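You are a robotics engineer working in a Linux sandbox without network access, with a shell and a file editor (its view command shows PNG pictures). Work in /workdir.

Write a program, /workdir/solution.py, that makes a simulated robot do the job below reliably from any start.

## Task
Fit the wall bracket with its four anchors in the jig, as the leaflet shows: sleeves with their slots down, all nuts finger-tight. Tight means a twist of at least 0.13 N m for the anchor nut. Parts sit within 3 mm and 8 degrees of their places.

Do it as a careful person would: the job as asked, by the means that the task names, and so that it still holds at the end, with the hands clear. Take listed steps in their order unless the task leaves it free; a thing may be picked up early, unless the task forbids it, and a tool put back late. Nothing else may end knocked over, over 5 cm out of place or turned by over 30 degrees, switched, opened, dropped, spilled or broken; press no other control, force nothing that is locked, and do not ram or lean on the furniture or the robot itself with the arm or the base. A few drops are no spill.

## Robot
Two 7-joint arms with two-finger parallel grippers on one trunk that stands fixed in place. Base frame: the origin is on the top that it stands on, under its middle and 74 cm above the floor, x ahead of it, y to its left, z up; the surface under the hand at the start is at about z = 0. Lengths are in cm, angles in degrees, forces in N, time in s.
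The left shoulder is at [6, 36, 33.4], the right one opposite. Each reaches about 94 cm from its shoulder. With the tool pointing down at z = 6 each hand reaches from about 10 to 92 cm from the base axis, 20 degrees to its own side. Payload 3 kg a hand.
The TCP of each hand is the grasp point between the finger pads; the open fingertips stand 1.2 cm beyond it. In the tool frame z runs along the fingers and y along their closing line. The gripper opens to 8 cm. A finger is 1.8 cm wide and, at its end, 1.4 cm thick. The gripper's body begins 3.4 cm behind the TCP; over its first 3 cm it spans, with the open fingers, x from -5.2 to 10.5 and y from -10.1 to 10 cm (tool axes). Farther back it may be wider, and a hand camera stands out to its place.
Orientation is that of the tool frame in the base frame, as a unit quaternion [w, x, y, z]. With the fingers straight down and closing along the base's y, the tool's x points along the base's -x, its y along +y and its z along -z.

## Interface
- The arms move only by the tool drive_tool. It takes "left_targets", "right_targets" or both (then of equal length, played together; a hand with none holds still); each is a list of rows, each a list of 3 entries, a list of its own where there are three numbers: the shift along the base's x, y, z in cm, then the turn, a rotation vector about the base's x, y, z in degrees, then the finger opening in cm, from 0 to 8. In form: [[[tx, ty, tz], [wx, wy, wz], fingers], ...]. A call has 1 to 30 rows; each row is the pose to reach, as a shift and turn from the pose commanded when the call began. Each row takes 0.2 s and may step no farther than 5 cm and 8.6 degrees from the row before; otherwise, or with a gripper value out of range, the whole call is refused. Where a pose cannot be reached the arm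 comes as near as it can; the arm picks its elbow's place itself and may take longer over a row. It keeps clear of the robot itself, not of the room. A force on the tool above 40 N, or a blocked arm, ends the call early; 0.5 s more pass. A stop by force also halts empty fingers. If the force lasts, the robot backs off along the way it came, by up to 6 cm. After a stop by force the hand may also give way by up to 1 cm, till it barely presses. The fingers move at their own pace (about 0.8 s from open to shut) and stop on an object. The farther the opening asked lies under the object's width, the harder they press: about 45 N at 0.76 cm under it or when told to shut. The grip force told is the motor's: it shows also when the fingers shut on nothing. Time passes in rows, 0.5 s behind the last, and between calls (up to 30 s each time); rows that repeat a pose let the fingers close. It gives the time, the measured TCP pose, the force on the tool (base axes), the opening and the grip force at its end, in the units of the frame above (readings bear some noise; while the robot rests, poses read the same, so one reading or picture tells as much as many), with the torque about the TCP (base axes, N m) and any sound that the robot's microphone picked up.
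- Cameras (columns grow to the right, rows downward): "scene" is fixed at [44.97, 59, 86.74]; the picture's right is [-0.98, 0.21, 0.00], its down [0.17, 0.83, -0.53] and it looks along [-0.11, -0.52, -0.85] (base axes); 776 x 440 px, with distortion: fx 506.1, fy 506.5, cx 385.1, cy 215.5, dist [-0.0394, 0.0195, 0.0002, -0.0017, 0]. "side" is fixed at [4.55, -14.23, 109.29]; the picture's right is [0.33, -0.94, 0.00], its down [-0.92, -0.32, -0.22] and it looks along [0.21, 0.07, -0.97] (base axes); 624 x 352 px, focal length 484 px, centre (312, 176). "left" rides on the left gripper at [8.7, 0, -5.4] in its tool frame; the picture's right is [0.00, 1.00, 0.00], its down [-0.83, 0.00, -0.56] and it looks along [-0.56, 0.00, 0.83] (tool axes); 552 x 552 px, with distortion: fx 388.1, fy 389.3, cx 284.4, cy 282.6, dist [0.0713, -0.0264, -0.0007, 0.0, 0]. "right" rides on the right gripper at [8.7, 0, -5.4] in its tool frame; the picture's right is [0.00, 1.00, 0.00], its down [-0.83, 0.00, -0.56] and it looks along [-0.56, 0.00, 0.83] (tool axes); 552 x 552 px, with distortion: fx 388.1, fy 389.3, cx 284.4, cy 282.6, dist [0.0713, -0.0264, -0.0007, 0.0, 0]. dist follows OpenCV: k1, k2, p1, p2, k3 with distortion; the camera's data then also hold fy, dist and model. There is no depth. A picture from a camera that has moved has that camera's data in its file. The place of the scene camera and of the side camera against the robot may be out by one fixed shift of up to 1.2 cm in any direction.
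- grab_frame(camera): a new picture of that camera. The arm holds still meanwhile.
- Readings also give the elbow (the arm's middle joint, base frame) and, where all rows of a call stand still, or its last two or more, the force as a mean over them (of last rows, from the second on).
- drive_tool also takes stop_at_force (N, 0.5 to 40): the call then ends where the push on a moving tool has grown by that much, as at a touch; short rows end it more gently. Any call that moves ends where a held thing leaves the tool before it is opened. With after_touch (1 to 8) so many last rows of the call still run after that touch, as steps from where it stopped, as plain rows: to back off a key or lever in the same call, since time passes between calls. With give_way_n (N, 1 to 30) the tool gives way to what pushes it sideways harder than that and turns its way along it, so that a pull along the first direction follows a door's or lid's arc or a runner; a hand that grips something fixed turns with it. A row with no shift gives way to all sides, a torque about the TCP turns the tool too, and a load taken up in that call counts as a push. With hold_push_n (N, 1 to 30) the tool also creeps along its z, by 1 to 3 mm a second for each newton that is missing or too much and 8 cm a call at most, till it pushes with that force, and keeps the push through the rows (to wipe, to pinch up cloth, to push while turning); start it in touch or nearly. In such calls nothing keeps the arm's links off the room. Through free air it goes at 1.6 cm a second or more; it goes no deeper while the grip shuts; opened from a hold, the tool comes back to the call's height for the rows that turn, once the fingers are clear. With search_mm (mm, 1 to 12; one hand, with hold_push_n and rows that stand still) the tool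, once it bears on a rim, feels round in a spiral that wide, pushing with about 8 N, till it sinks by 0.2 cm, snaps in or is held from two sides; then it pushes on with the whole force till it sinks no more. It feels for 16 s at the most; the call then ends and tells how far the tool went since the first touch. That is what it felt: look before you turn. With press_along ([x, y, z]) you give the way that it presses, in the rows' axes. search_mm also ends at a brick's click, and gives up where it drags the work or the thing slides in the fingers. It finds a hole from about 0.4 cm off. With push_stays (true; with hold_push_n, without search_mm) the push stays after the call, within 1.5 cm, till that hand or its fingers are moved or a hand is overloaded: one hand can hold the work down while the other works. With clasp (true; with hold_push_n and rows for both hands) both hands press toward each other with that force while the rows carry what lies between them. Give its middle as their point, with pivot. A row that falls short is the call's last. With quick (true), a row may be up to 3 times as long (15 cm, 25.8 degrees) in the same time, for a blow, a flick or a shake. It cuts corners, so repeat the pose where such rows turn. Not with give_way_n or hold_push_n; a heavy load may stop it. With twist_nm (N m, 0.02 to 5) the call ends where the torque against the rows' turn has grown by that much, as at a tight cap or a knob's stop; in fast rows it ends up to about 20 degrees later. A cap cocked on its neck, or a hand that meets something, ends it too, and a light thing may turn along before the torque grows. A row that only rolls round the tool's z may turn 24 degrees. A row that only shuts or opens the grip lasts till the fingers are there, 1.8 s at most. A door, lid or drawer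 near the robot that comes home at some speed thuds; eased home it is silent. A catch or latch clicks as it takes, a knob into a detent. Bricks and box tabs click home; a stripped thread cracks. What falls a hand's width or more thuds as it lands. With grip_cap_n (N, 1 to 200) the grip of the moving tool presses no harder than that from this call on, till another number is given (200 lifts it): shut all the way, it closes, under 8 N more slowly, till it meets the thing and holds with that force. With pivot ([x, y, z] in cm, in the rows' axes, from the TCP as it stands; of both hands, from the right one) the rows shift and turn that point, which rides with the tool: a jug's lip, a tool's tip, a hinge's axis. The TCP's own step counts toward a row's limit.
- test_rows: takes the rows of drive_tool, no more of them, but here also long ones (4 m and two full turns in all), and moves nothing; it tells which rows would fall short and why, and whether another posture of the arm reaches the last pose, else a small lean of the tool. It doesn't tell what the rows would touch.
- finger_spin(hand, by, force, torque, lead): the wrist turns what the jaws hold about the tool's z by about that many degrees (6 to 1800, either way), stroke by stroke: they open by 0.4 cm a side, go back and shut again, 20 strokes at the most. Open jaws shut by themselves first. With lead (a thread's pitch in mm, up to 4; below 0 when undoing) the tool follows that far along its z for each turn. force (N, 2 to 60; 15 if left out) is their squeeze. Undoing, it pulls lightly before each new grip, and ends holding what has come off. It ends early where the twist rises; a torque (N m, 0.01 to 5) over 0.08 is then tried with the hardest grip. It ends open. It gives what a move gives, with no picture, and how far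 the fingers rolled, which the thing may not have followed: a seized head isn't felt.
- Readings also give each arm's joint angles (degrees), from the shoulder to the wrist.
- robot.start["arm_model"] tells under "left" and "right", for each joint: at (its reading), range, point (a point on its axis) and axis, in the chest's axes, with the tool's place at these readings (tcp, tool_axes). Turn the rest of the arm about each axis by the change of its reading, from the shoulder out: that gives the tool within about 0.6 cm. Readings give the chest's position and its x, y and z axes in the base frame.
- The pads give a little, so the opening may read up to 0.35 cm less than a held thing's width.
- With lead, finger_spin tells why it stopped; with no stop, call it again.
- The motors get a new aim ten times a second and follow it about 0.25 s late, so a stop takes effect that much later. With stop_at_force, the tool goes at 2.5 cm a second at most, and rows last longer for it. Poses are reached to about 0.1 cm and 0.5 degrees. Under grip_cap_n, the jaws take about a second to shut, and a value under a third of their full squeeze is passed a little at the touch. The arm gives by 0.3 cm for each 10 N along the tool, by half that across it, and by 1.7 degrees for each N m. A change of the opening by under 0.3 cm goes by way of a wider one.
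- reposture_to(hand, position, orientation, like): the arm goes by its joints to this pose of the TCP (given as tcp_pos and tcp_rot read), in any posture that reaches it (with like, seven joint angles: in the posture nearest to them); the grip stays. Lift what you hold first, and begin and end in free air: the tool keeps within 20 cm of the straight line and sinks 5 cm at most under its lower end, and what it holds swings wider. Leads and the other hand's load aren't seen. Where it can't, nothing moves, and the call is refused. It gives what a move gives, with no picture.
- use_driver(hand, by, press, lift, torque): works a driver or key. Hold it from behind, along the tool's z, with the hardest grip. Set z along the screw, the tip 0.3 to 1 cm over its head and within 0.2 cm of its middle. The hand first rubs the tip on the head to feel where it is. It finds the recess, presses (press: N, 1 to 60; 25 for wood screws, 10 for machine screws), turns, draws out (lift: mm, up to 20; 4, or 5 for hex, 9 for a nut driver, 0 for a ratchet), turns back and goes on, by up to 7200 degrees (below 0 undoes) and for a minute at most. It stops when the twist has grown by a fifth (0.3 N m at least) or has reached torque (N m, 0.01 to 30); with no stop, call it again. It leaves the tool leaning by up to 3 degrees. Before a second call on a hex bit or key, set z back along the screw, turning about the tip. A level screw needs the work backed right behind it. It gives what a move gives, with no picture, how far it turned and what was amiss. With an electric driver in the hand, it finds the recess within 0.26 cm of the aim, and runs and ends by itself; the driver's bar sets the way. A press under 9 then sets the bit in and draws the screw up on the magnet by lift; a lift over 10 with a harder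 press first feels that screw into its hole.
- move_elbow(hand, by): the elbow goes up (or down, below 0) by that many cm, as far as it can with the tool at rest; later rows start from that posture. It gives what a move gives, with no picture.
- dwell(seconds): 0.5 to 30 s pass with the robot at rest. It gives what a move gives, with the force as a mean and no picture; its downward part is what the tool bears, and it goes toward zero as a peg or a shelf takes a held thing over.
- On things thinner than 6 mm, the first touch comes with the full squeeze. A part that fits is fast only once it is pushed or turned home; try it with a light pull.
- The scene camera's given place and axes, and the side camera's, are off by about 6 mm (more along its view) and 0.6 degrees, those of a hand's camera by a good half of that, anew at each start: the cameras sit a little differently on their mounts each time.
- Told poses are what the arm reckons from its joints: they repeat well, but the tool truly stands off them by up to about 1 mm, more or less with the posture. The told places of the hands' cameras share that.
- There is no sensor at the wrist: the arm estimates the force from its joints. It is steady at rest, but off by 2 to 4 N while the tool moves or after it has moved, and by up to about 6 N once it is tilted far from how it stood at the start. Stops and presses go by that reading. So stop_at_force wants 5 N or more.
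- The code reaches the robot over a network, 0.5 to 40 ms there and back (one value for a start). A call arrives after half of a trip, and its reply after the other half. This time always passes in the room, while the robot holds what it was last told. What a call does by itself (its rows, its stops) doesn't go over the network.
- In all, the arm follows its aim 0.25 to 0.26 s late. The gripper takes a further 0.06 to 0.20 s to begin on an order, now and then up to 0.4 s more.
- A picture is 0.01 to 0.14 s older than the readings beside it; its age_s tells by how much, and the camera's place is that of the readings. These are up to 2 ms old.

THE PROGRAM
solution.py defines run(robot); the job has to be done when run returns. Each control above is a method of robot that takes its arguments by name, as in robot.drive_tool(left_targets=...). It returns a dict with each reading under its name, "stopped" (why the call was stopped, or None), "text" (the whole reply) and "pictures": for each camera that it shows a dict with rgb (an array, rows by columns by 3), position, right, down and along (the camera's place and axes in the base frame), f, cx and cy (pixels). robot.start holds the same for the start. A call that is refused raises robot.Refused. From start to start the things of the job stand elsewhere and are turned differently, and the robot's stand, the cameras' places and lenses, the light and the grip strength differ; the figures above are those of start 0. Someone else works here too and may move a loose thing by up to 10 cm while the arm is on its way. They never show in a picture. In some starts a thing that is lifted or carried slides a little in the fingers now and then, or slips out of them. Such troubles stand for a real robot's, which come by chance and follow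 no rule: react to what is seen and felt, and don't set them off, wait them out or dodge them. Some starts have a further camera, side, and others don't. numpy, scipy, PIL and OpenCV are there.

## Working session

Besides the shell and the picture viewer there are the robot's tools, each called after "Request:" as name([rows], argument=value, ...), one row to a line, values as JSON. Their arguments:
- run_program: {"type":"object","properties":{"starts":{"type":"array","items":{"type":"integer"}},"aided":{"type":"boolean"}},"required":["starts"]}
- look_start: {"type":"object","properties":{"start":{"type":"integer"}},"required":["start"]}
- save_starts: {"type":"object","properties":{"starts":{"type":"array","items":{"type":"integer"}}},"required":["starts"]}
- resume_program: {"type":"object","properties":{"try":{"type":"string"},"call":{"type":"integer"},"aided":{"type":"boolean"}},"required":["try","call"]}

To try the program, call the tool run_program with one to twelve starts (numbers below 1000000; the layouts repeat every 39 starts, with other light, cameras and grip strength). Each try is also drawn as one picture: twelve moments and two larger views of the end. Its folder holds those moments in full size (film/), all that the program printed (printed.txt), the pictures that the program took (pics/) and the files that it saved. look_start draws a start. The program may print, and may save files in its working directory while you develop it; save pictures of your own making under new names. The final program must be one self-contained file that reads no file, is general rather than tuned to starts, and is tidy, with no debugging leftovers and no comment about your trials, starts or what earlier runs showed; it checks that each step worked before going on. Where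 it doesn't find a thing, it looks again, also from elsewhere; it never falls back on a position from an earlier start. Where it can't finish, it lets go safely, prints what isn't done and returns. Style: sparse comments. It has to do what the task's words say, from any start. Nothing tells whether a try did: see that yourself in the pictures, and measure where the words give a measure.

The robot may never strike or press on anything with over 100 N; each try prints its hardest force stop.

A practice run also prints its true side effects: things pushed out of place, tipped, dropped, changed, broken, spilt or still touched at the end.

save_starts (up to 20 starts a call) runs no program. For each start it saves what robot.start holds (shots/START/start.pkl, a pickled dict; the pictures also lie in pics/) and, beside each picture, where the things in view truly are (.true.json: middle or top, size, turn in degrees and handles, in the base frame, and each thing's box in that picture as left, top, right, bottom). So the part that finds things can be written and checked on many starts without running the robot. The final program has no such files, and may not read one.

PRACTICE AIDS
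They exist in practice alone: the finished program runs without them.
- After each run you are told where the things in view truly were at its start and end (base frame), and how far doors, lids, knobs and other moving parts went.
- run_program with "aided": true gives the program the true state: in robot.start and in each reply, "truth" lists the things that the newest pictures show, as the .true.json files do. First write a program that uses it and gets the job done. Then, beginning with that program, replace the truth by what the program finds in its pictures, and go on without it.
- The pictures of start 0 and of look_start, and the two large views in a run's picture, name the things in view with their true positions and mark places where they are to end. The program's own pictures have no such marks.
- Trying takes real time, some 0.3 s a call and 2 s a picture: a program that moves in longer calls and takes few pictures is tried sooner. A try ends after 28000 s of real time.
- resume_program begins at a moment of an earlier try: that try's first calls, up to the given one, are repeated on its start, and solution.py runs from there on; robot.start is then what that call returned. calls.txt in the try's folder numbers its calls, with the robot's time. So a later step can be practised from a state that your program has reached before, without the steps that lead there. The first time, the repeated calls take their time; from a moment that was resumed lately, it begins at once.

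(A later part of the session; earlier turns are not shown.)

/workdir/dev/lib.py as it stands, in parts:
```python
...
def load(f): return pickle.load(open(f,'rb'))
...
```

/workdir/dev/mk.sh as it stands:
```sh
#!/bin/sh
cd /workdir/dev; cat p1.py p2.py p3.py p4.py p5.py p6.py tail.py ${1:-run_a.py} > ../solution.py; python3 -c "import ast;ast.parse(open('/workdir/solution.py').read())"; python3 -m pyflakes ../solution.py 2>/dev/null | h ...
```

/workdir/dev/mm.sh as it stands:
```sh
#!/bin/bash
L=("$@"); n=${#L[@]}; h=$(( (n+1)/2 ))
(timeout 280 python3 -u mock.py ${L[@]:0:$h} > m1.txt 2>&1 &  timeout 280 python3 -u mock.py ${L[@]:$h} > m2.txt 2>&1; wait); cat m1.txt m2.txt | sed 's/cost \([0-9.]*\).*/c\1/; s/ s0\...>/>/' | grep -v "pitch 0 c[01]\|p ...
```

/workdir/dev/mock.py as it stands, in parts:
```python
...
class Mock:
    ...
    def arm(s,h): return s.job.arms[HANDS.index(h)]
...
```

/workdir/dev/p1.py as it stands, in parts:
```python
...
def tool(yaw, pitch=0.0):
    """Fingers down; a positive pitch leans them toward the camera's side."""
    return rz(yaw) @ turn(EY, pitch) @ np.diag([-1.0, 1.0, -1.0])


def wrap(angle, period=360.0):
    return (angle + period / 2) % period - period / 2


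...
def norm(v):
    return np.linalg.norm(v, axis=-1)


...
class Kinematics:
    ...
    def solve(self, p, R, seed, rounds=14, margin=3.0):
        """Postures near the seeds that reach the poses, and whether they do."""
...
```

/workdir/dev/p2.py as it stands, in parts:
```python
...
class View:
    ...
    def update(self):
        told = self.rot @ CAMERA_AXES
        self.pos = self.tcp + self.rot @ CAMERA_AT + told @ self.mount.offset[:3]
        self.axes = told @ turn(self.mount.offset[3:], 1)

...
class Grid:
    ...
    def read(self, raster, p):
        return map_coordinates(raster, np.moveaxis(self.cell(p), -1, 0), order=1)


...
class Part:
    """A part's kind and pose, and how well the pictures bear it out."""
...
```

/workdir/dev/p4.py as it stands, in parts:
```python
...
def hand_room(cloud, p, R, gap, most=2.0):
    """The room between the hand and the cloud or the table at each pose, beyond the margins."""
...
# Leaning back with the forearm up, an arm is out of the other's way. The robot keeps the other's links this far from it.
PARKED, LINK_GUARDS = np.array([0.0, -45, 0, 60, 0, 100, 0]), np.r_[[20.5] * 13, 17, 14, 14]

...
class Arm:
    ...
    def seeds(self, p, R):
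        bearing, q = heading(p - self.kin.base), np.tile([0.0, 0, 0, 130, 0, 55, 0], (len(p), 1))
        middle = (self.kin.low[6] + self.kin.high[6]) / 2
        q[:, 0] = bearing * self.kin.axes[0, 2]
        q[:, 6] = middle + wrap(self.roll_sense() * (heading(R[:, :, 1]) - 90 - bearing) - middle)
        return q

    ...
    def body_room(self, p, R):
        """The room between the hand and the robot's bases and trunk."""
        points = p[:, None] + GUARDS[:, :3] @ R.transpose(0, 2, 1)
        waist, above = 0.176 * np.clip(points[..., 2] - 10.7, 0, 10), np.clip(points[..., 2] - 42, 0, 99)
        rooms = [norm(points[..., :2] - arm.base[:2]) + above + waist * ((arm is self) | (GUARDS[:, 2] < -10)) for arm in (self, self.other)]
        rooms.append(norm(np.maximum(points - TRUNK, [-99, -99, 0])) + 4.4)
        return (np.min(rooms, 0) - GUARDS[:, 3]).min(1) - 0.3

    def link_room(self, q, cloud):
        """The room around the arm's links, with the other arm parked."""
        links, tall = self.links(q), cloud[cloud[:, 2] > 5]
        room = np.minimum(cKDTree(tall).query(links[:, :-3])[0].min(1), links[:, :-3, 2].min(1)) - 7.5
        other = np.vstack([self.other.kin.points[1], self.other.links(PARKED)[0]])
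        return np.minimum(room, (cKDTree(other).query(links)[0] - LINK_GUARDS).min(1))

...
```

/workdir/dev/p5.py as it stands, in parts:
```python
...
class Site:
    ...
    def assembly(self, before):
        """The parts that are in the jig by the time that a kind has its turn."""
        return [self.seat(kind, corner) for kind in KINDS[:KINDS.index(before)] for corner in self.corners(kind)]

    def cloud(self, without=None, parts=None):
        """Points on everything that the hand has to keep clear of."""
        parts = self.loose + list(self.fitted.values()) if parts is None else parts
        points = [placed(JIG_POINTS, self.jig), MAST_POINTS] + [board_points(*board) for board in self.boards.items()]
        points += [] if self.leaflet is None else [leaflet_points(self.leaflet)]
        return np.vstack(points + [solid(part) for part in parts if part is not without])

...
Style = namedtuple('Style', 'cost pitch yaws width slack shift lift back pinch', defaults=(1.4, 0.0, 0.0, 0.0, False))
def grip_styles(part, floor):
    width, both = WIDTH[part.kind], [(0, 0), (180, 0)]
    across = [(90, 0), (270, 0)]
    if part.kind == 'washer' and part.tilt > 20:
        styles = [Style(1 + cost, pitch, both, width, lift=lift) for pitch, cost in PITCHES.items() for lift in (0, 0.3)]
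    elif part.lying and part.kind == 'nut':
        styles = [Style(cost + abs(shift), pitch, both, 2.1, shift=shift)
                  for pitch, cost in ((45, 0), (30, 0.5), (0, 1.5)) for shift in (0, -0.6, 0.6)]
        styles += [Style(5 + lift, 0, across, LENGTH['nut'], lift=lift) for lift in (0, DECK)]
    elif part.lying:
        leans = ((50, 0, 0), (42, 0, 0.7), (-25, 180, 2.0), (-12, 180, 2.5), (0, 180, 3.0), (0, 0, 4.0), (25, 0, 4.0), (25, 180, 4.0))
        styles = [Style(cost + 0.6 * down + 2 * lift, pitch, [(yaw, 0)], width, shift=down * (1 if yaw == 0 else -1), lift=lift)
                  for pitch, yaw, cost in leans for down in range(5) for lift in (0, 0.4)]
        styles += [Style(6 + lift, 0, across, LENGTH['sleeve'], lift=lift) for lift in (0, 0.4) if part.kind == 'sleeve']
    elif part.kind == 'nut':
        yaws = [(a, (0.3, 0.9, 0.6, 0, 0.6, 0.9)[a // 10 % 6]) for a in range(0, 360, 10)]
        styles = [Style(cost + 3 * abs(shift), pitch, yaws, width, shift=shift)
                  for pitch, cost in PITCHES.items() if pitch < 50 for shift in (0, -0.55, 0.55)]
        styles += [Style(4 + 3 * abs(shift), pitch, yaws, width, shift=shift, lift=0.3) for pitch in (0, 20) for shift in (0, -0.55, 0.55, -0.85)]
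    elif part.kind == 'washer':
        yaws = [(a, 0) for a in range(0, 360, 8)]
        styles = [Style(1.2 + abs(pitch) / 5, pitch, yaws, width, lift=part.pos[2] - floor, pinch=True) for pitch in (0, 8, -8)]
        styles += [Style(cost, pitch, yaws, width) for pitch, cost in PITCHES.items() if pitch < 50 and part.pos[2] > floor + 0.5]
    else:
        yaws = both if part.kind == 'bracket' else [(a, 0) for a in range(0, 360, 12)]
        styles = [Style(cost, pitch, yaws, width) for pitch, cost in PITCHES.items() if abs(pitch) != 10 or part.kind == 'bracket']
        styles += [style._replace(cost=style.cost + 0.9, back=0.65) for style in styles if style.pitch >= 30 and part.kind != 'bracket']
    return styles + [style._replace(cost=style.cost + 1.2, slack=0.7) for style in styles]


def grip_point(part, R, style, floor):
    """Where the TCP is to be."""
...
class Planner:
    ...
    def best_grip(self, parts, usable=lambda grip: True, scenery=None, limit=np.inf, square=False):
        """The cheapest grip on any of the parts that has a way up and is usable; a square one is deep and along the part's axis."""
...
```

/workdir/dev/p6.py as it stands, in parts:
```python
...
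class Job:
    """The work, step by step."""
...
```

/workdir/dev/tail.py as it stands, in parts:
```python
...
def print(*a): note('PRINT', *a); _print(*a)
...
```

Request:
run_program(starts=[223], aided=true)

```text
start 223: the program ran to its end; ended at 358 s after 189 calls; force stops 0; side effects: none; picture: runs/019_start223/film.png
truly, at the start (base frame, cm): wall bracket middle [42.7, -15.8, 2.3], turned -88.0 degrees; anchor bolt middle [25.1, 51.1, 5.9], turned -82.0 degrees; slotted sleeve middle [48.3, 28.0, 3.0], turned -9.0 degrees; anchor washer middle [23.6, 2.2, 2.1], turned -114.0 degrees; anchor bolt middle [25.4, 46.1, 5.9], turned -65.0 degrees; slotted sleeve middle [47.9, 14.7, 3.0], turned -16.0 degrees; anchor washer middle [21.6, -2.3, 2.1], turned -114.0 degrees; anchor bolt middle [25.7, 41.1, 5.9], turned -98.0 degrees; slotted sleeve middle [18.6, 36.3, 3.0], turned 62.0 degrees; anchor washer middle [19.6, -6.9, 2.1], turned -114.0 degrees; anchor bolt middle [26.1, 36.2, 5.9], turned -53.0 degrees; slotted sleeve middle [17.7, 32.7, 3.0], turned 33.0 degrees; anchor washer middle [17.5, -11.5, 2.1], turned -114.0 degrees; anchor nut middle [33.3, -0.6, 0.5], turned 5.0 degrees; anchor nut middle [44.7, 21.5, 0.5], turned 33.0 degrees; anchor nut middle [16.2, 23.9, 0.5], turned 101.0 degrees
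truly, at the end (base frame, cm): wall bracket middle [42.7, -15.8, 2.3], turned -88.0 degrees; anchor bolt middle [25.1, 51.1, 5.9], turned -82.0 degrees; slotted sleeve middle [48.3, 28.0, 3.0], turned -9.0 degrees; anchor washer middle [23.6, 2.2, 2.1], turned -114.0 degrees; anchor bolt middle [25.4, 46.1, 5.9], turned -65.0 degrees; slotted sleeve middle [47.9, 14.7, 3.0], turned -16.0 degrees; anchor washer middle [21.6, -2.3, 2.1], turned -114.0 degrees; anchor bolt middle [25.7, 41.1, 5.9], turned -98.0 degrees; slotted sleeve middle [18.6, 36.3, 3.0], turned 62.0 degrees; anchor washer middle [19.6, -6.9, 2.1], turned -114.0 degrees; anchor bolt middle [26.1, 36.2, 5.9], turned -53.0 degrees; slotted sleeve middle [17.7, 32.7, 3.0], turned 33.0 degrees; anchor washer middle [17.5, -11.5, 2.1], turned -114.0 degrees; anchor nut middle [33.3, -0.6, 0.5], turned 5.0 degrees; anchor nut middle [44.7, 21.5, 0.5], turned 33.0 degrees; anchor nut middle [16.2, 23.9, 0.5], turned 101.0 degrees
```

```bash
cd /workdir/dev && cat > t.py <<'E'
from mock import *
out,model,cp,ca=load('../runs/019_start223/x.pkl'); m=Mock(); m.start.update({'arm_model':model,'chest position':cp,'chest axes':ca}); job=Job(m); L,Rr=job.arms
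print(out[0][6])
O=np.vstack([Rr.kin.points[1],Rr.links(out[0][6])[0]])
for b,z,yaw,pitch,(p,R),q,qr,why in out:
    links=L.links(q)[0]; d,k=cKDTree(O).query(links); i=(d-LINK_GUARDS).argmin(); 
    w=why[0].split('(row')[1].split(':')[1].split(';')[0][-18:] if why else '-'
    print(b,z,yaw,pitch,'r%.1f'%norm(p[:2]-Rr.base[:2]),'j3 %.0f'%q[2],'body %.1f'%L.body_room(p[None],R[None])[0],'link %.1f'%(d-LINK_GUARDS)[i],i,k[i],np.round(d[[8,9,10,11,12,13,14]],0).astype(int),w)
E
python3 t.py; grep -a "no way\|REFUSED" ../runs/019_start223/log.txt | grep -av REFUSED| tr '\n' ';'; tail -5 ../runs/019_start223/log.txt | cut -c1-200
```

```text
[ -0.3 -45.3  -0.1  60.6   0.4  99.6  -0.2]
40 3 0 0 r20.9 j3 -8 body 1.6 link 2.8 12 0 [31 28 27 25 23 26 28] t the robot's body
40 3 90 0 r20.2 j3 1 body 0.9 link 2.0 12 0 [31 29 27 25 23 25 28] t the robot's body
40 3 180 30 r21.9 j3 3 body -2.6 link -3.5 12 0 [26 23 21 18 17 22 26] t the robot's body
40 3 0 -20 r22.6 j3 -38 body 1.0 link -1.4 12 0 [26 24 23 20 19 23 27] t the robot's body
40 11 0 0 r18.6 j3 -2 body -0.8 link -1.5 12 0 [31 27 24 21 19 20 22] meet the other arm
40 11 90 0 r19.8 j3 3 body 0.6 link -0.3 12 0 [32 28 25 22 20 21 23] t the robot's body
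40 11 180 30 r25.6 j3 4 body 1.8 link -4.4 12 0 [29 25 22 19 16 20 24] meet the other arm
40 11 0 -20 r25.0 j3 -35 body 3.7 link -2.2 12 0 [29 26 23 20 18 21 24] meet the other arm
40 21 0 0 r16.4 j3 4 body -3.0 link -1.7 12 0 [33 28 24 21 19 17 17] meet the other arm
40 21 90 0 r18.1 j3 4 body -1.1 link -0.0 12 0 [34 30 25 23 20 19 19] meet the other arm
40 21 180 30 r23.0 j3 42 body -0.8 link -6.4 12 0 [31 27 22 18 14 15 18] meet the other arm
40 21 0 -20 r24.3 j3 -31 body 2.9 link -1.7 12 0 [32 28 24 21 19 19 21] meet the other arm
15 3 0 0 r20.8 j3 1 body 1.5 link 2.8 12 0 [27 26 25 24 23 26 28] t the robot's body
15 3 90 0 r19.9 j3 4 body 0.7 link 2.0 12 0 [27 25 24 23 22 25 28] t the robot's body
15 3 180 30 r21.8 j3 -6 body -2.7 link -3.6 12 0 [23 21 20 18 17 22 26] t the robot's body
15 3 0 -20 r22.4 j3 -6 body 0.7 link -1.5 12 0 [25 23 23 20 19 23 27] t the robot's body
15 11 0 0 r18.0 j3 26 body -1.3 link -1.8 12 0 [29 25 22 20 19 20 21] meet the other arm
15 11 90 0 r20.2 j3 5 body 1.0 link 0.4 12 0 [28 25 23 21 21 22 23] meet the other arm
15 11 180 30 r23.5 j3 -2 body -0.4 link -6.5 12 0 [25 21 19 16 14 18 22] meet the other arm
15 11 0 -20 r23.3 j3 -3 body 2.0 link -3.6 12 0 [26 23 21 18 17 20 23] meet the other arm
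15 21 0 0 r15.9 j3 38 body -3.4 link -2.0 12 0 [30 26 22 20 18 17 16] meet the other arm
15 21 90 0 r16.0 j3 37 body -3.3 link -2.0 12 0 [31 26 22 20 18 17 16] meet the other arm
15 21 180 30 r24.0 j3 56 body 0.2 link -5.3 12 0 [30 25 21 18 15 16 19] meet the other arm
15 21 0 -20 r21.8 j3 43 body 0.5 link -3.8 12 0 [30 26 22 19 17 17 18] meet the other arm
-5 3 0 0 r20.6 j3 0 body 1.2 link 1.5 10 0 [23 22 22 22 23 25 28] t the robot's body
-5 3 90 0 r19.8 j3 4 body 0.5 link 0.9 11 0 [23 22 22 21 22 25 27] t the robot's body
-5 3 180 30 r23.0 j3 48 body -1.5 link -2.8 12 0 [25 22 21 19 18 22 27] t the robot's body
-5 3 0 -20 r22.6 j3 7 body 0.8 link -1.4 12 0 [23 22 21 20 19 23 27] t the robot's body
-5 11 0 0 r18.0 j3 43 body -1.4 link -2.0 12 0 [26 22 20 19 19 19 21] meet the other arm
-5 11 90 0 r20.8 j3 6 body 1.5 link -0.3 10 0 [24 21 20 20 21 22 24] meet the other arm
-5 11 180 30 r23.6 j3 -6 body -0.2 link -6.3 12 0 [21 19 17 15 14 18 22] meet the other arm
-5 11 0 -20 r23.0 j3 11 body 1.7 link -3.9 12 0 [23 20 19 17 17 19 23] t the robot's body
-5 21 0 0 r17.0 j3 37 body -2.3 link -0.9 12 0 [27 23 21 20 20 18 18] meet the other arm
-5 21 90 0 r16.4 j3 54 body -2.9 link -1.6 12 0 [27 23 21 19 19 17 17] meet the other arm
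-5 21 180 30 r26.1 j3 60 body 2.3 link -3.4 12 0 [27 23 20 18 17 18 21] meet the other arm
-5 21 0 -20 r23.1 j3 53 body 1.8 link -2.6 12 0 [27 23 21 19 18 18 20] meet the other arm
  call left drive_tool 345.1 [ 35.46 -38.54  22.05] 2.97 0.1 [-0.8, 1.7, -0.1] [ 47.1  62.2  50.9  56.4 -64.9  76.8  87.9] #185 234s 
  call left reposture_to 348.8 [30.72 11.32 41.93] 2.97 0.0 [0.2, -0.5, 0.6] [ 45.7 -38.4  -0.6 141.5  -0.2  76.8  88.1] #186 237s 
  call left reposture_to 352.2 [28.49 62.86 42.03] 2.97 0.0 [0.0, 0.1, 1.0] [-48.5 -38.   -1.3 141.   -0.6  77.2   0.4] #187 239s 
  call left reposture_to 355.2 [ 13.9   36.05 100.03] 2.97 0.1 [0.4, 3.3, -0.9] [ -0.5 -45.   -0.3  60.    0.8 100.   -0.4] #188 240s 
  call right reposture_to 358.2 [ 28.5  -62.79  42.03] 8.01 0.1 [-0.6, 0.0, 0.1] [-48.7 -38.2  -1.  141.2  -0.8  77.    0.7] #189 241s 
```

```bash
cd /workdir/dev && sed -i 's/np.r_\[\[20.5\] \* 13, 17, 14, 14\]/np.r_[[19] * 11, 17.5, 17, 16, 14, 14]/' p4.py && R=1 G="ok\|FAIL\|Error\|MOCK\|Trying" ./mm.sh 2 19 30 28 | uniq -c;  sed -n '/===== 19$/,/ok sim/p' m1.txt | cut -c1-150 | grep "washer" | head; grep "17.19" m1.txt
```

```text
     20 Trying again: no hand can get at a nut
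      1 2 FAIL no hand can get at a nut sim 651 calls 426 swings 52 cpu 37
      1 Trying again: a washer cannot be brought to its place as it is held
      1 19 ok sim 900 calls 587 swings 75 cpu 16
      1 30 ok sim 781 calls 517 swings 55 cpu 20
      1 28 ok sim 798 calls 523 swings 60 cpu 13
pick left <washer [ 22.97 -32.23   2.07] y0 t0 s0.60> yaw -112 pitch -20 cost 4.33 [ 68.06  31.16   7.36 104.39  17.06  29.85 -51.89]
pick right <washer [ 24.02 -47.2    2.06] y0 t0 s0.74> yaw -80 pitch 40 cost 4.79 [-25.38 -21.57 -25.57 166.58  12.58  67.91  25.03]
Trying again: a washer cannot be brought to its place as it is held
set aside washer [ 32.05 -52.64   1.58] pitch 40
pick right <washer [ 32.05 -52.06   0.12] y-10 t0 s0.00> yaw -128 pitch 0 cost 1.99 [-31.7   -9.48  -0.07 157.45  -0.02  32.04  96.25]
pick left <washer [ 23.33 -37.22   2.05] y0 t0 s0.70> yaw -176 pitch -8 cost 5.64 [  72.72   49.27    1.4    67.27    7.43   65.36 -105.56]
pick right <washer [ 23.68 -42.21   2.04] y0 t0 s0.74> yaw -88 pitch 40 cost 5.6 [ -0.02 -18.6  -40.54 162.68  21.39  59.89  36.27]
set aside washer [20.05  1.94  1.84] pitch 0
pick left <washer [20.05  1.94  0.12] y179 t0 s0.00> yaw -48 pitch 0 cost 1.85 [ 67.59 -13.18  -0.01 161.42  -0.    31.76  19.59]
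```

```bash
cd /workdir/dev && python3 why.py 2 2>&1 | cut -c1-210 | sed 's/np.float64//g' | grep -v "l body 0.*r body 0" | tail -32; cat > t.py <<'E'
from mock import *
m=Mock(); job=m.job=Job(m); d=load('sites.pkl')[2]; site=job.site
site.jig,site.leaflet=d['jig'],d['leaflet']; site.boards.update(d['boards']); site.loose=[Part(*p) for p in d['loose']]
part=[p for p in site.loose if p.kind=='nut' and p.pos[0]<18][0]; cloud=site.cloud(part)
for name,sc in (('now',None),('later',site.assembly('nut'))):
    g=job.planner.best_grip([part],scenery=sc); print(name,g and (g.arm.hand,g.cost,g.q,np.degrees(np.arcsin(g.R[2,0]))))
E
python3 t.py; (cd bak && cp ../sites.pkl . ) ; grep -c . m1.txt
```

```text
===== 2
Trying again: no hand can get at a nut
WHY <nut [ 17.19 -29.39   0.45] y15 t0 s0.80>
  (3.6500000000000004, 40, 0, 1.86, 1.4, -0.55, 0.0, 0.0, False) best room 1.40 (36 ok) | l body 0 ik 0 link 0 rate 0 way 0 ins 0 dep 0 | r body 2 ik 2 link 2 rate 0 way 0 ins 0 dep 0
  (4.8500000000000005, 40, 0, 1.86, 0.7, -0.55, 0.0, 0.0, False) best room 1.40 (36 ok) | l body 0 ik 0 link 0 rate 0 way 0 ins 0 dep 0 | r body 2 ik 2 link 2 rate 0 way 0 ins 0 dep 0
now None
later None
76
```

```bash
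cd /workdir/dev && cat > t.py <<'E'
from mock import *
m=Mock(); job=m.job=Job(m); d=load('sites.pkl')[2]; site=job.site
site.jig,site.leaflet=d['jig'],d['leaflet']; site.boards.update(d['boards']); site.loose=[Part(*p) for p in d['loose']]
part=[p for p in site.loose if p.kind=='nut' and p.pos[0]<18][0]; cloud=site.cloud(part)
for pitch in (20,30,40,48,56):
  for shift,lift in ((0,0),(-.55,0),(-.85,0.3)):
    st=Style(0,pitch,[],1.86,shift=shift,lift=lift); Y=np.arange(0,360,10); R=np.array([tool(part.yaw+y,pitch) for y in Y]); p=np.array([grip_point(part,r,st,0) for r in R])
    room=hand_room(cloud,p,R,3.26)
    for a in job.arms:
        body=a.body_room(p,R); k=np.argsort(-np.minimum(body,room))[0]; q,ok=a.kin.solve(p[k][None],R[k][None],a.seeds(p[k][None],R[k][None]),24)
        print(pitch,shift,a.hand,round(wrap(part.yaw+Y[k])),'room %.2f body %.2f'%(room[k],body[k]),ok,q[0].round(),'link %.1f'%a.link_room(q,cloud)[0])
E
python3 t.py; grep -al "17.[0-9]* -29" ../runs/*/log.txt | head; grep -a "pick.*nut \[ 17.[0-9]* -29" ../runs/*/log.txt | cut -c1-200 | head
```

```text
20 0 left -5 room 2.00 body -2.07 [ True] [73. 50.  4. 91. 21. 48. 55.] link 3.4
20 0 right -5 room 2.00 body -2.07 [False] [-64. -30. 121. 171.  90.  43. -32.] link 11.4
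20 -0.55 left -5 room 2.00 body -1.57 [ True] [73. 50.  4. 90. 21. 48. 55.] link 3.6
20 -0.55 right -5 room 2.00 body -1.57 [False] [-64. -32. 119. 171.  90.  46. -33.] link 10.3
20 -0.85 left -5 room 2.00 body -1.43 [ True] [73. 50.  4. 90. 21. 49. 55.] link 3.7
20 -0.85 right -5 room 2.00 body -1.43 [False] [-59. -36. 116. 171.  90.  50. -32.] link 8.2
30 0 left 65 room 0.88 body -1.38 [ True] [  43.   54.   32.  111.  -31.    1. -206.] link 7.4
30 0 right 65 room 0.88 body -1.33 [False] [-64.  57.  66. 171. -89.  78.  35.] link 12.0
30 -0.55 left 65 room 0.81 body -1.03 [ True] [  42.   54.   32.  112.  -31.    1. -206.] link 7.0
30 -0.55 right 65 room 0.81 body -0.99 [False] [-63.  58.  66. 171. -88.  79.  35.] link 12.1
30 -0.85 left -5 room 1.68 body -0.82 [ True] [70. 53.  4. 85. 29. 58. 48.] link 5.4
30 -0.85 right 65 room 0.98 body -0.74 [False] [-63.  59.  67. 171. -87.  79.  35.] link 12.5
40 0 left 5 room 0.20 body -0.45 [ True] [67. 54.  6. 86. 40. 59. 48.] link 7.9
40 0 right 5 room 0.20 body -0.26 [ True] [ 65.  18. -33. 171.  41.  41. -17.] link 10.2
40 -0.55 left 5 room 0.20 body -0.00 [ True] [66. 54.  6. 86. 40. 59. 48.] link 8.3
40 -0.55 right 5 room 0.20 body 0.19 [ True] [ 50.  15. -22. 171.  33.  38. -12.] link 10.2
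40 -0.85 left 5 room 0.50 body 0.25 [ True] [66. 54.  6. 86. 40. 60. 48.] link 8.4
40 -0.85 right 5 room 0.50 body 0.49 [ True] [ 48.  14. -21. 171.  31.  38. -10.] link 10.5
48 0 left 15 room -0.08 body 0.66 [ True] [61. 54. 11. 90. 49. 56. 47.] link 8.2
48 0 right 15 room -0.08 body 0.92 [ True] [ 26.  18.  -1. 167.  11.  43.  -2.] link 8.2
48 -0.55 left 35 room -0.08 body 1.11 [ True] [ 54.  50.  21. 101.  60.  36.  49.] link 8.2
48 -0.55 right 35 room -0.08 body 1.37 [ True] [ 32.  18.   0. 166.  -3.  44.   0.] link 8.2
48 -0.85 left 65 room -0.03 body 0.35 [ True] [  31.   66.   39.  113.  -46.  -15. -206.] link 1.9
48 -0.85 right 65 room -0.03 body 0.35 [ True] [ 39.  17.   5. 167. -23.  45.   4.] link 6.7
56 0 left 15 room -0.58 body 1.26 [ True] [60. 57. 10. 87. 54. 63. 43.] link 5.8
56 0 right 15 room -0.58 body 1.26 [ True] [ 27.  23.  -3. 161.  11.  52.  -2.] link 5.8
56 -0.55 left 15 room -0.58 body 1.81 [ True] [59. 57. 10. 86. 54. 64. 43.] link 5.8
56 -0.55 right 15 room -0.58 body 1.81 [ True] [ 27.  23.  -3. 160.  11.  53.  -2.] link 5.8
56 -0.85 left 15 room -0.28 body 2.11 [ True] [59. 57. 10. 86. 54. 64. 43.] link 6.1
56 -0.85 right 15 room -0.28 body 2.11 [ True] [ 26.  22.  -3. 160.  10.  54.  -2.] link 6.1
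../runs/014_start197/log.txt
../runs/014_start208/log.txt
```

```bash
cd /workdir/dev && python3 - <<'E'
def sub(f,a,b,n=1):
    s=open(f).read(); assert s.count(a)>=1,(f,a); assert n==0 or s.count(a)==n,(f,a,s.count(a)); open(f,'w').write(s.replace(a,b))
sub('p5.py',"        styles += [Style(4 + 3 * abs(shift), pitch, yaws, width, shift=shift, lift=0.3) for pitch in (0, 20) for shift in (0, -0.55, 0.55, -0.85)]\n",
"""        styles += [Style(4 + 3 * abs(shift), pitch, yaws, width, shift=shift, lift=0.3)
                   for pitch in (0, 20, 40, 44) for shift in (0, -0.55, 0.55, -0.85)]
""")
E
R=1 G="ok\|FAIL\|Error\|MOCK\|Trying" ./mm.sh 2 8 | uniq -c; grep "17.19" m1.txt; ./mk.sh
```

```text
      1 2 ok sim 813 calls 532 swings 59 cpu 11
      1 8 ok sim 823 calls 525 swings 69 cpu 22
pick right <nut [ 17.19 -29.39   0.45] y15 t0 s0.80> yaw 45 pitch 44 cost 7.73 [ 27.53 -12.97  12.22 158.96  -1.6   77.54  -5.2 ]
```

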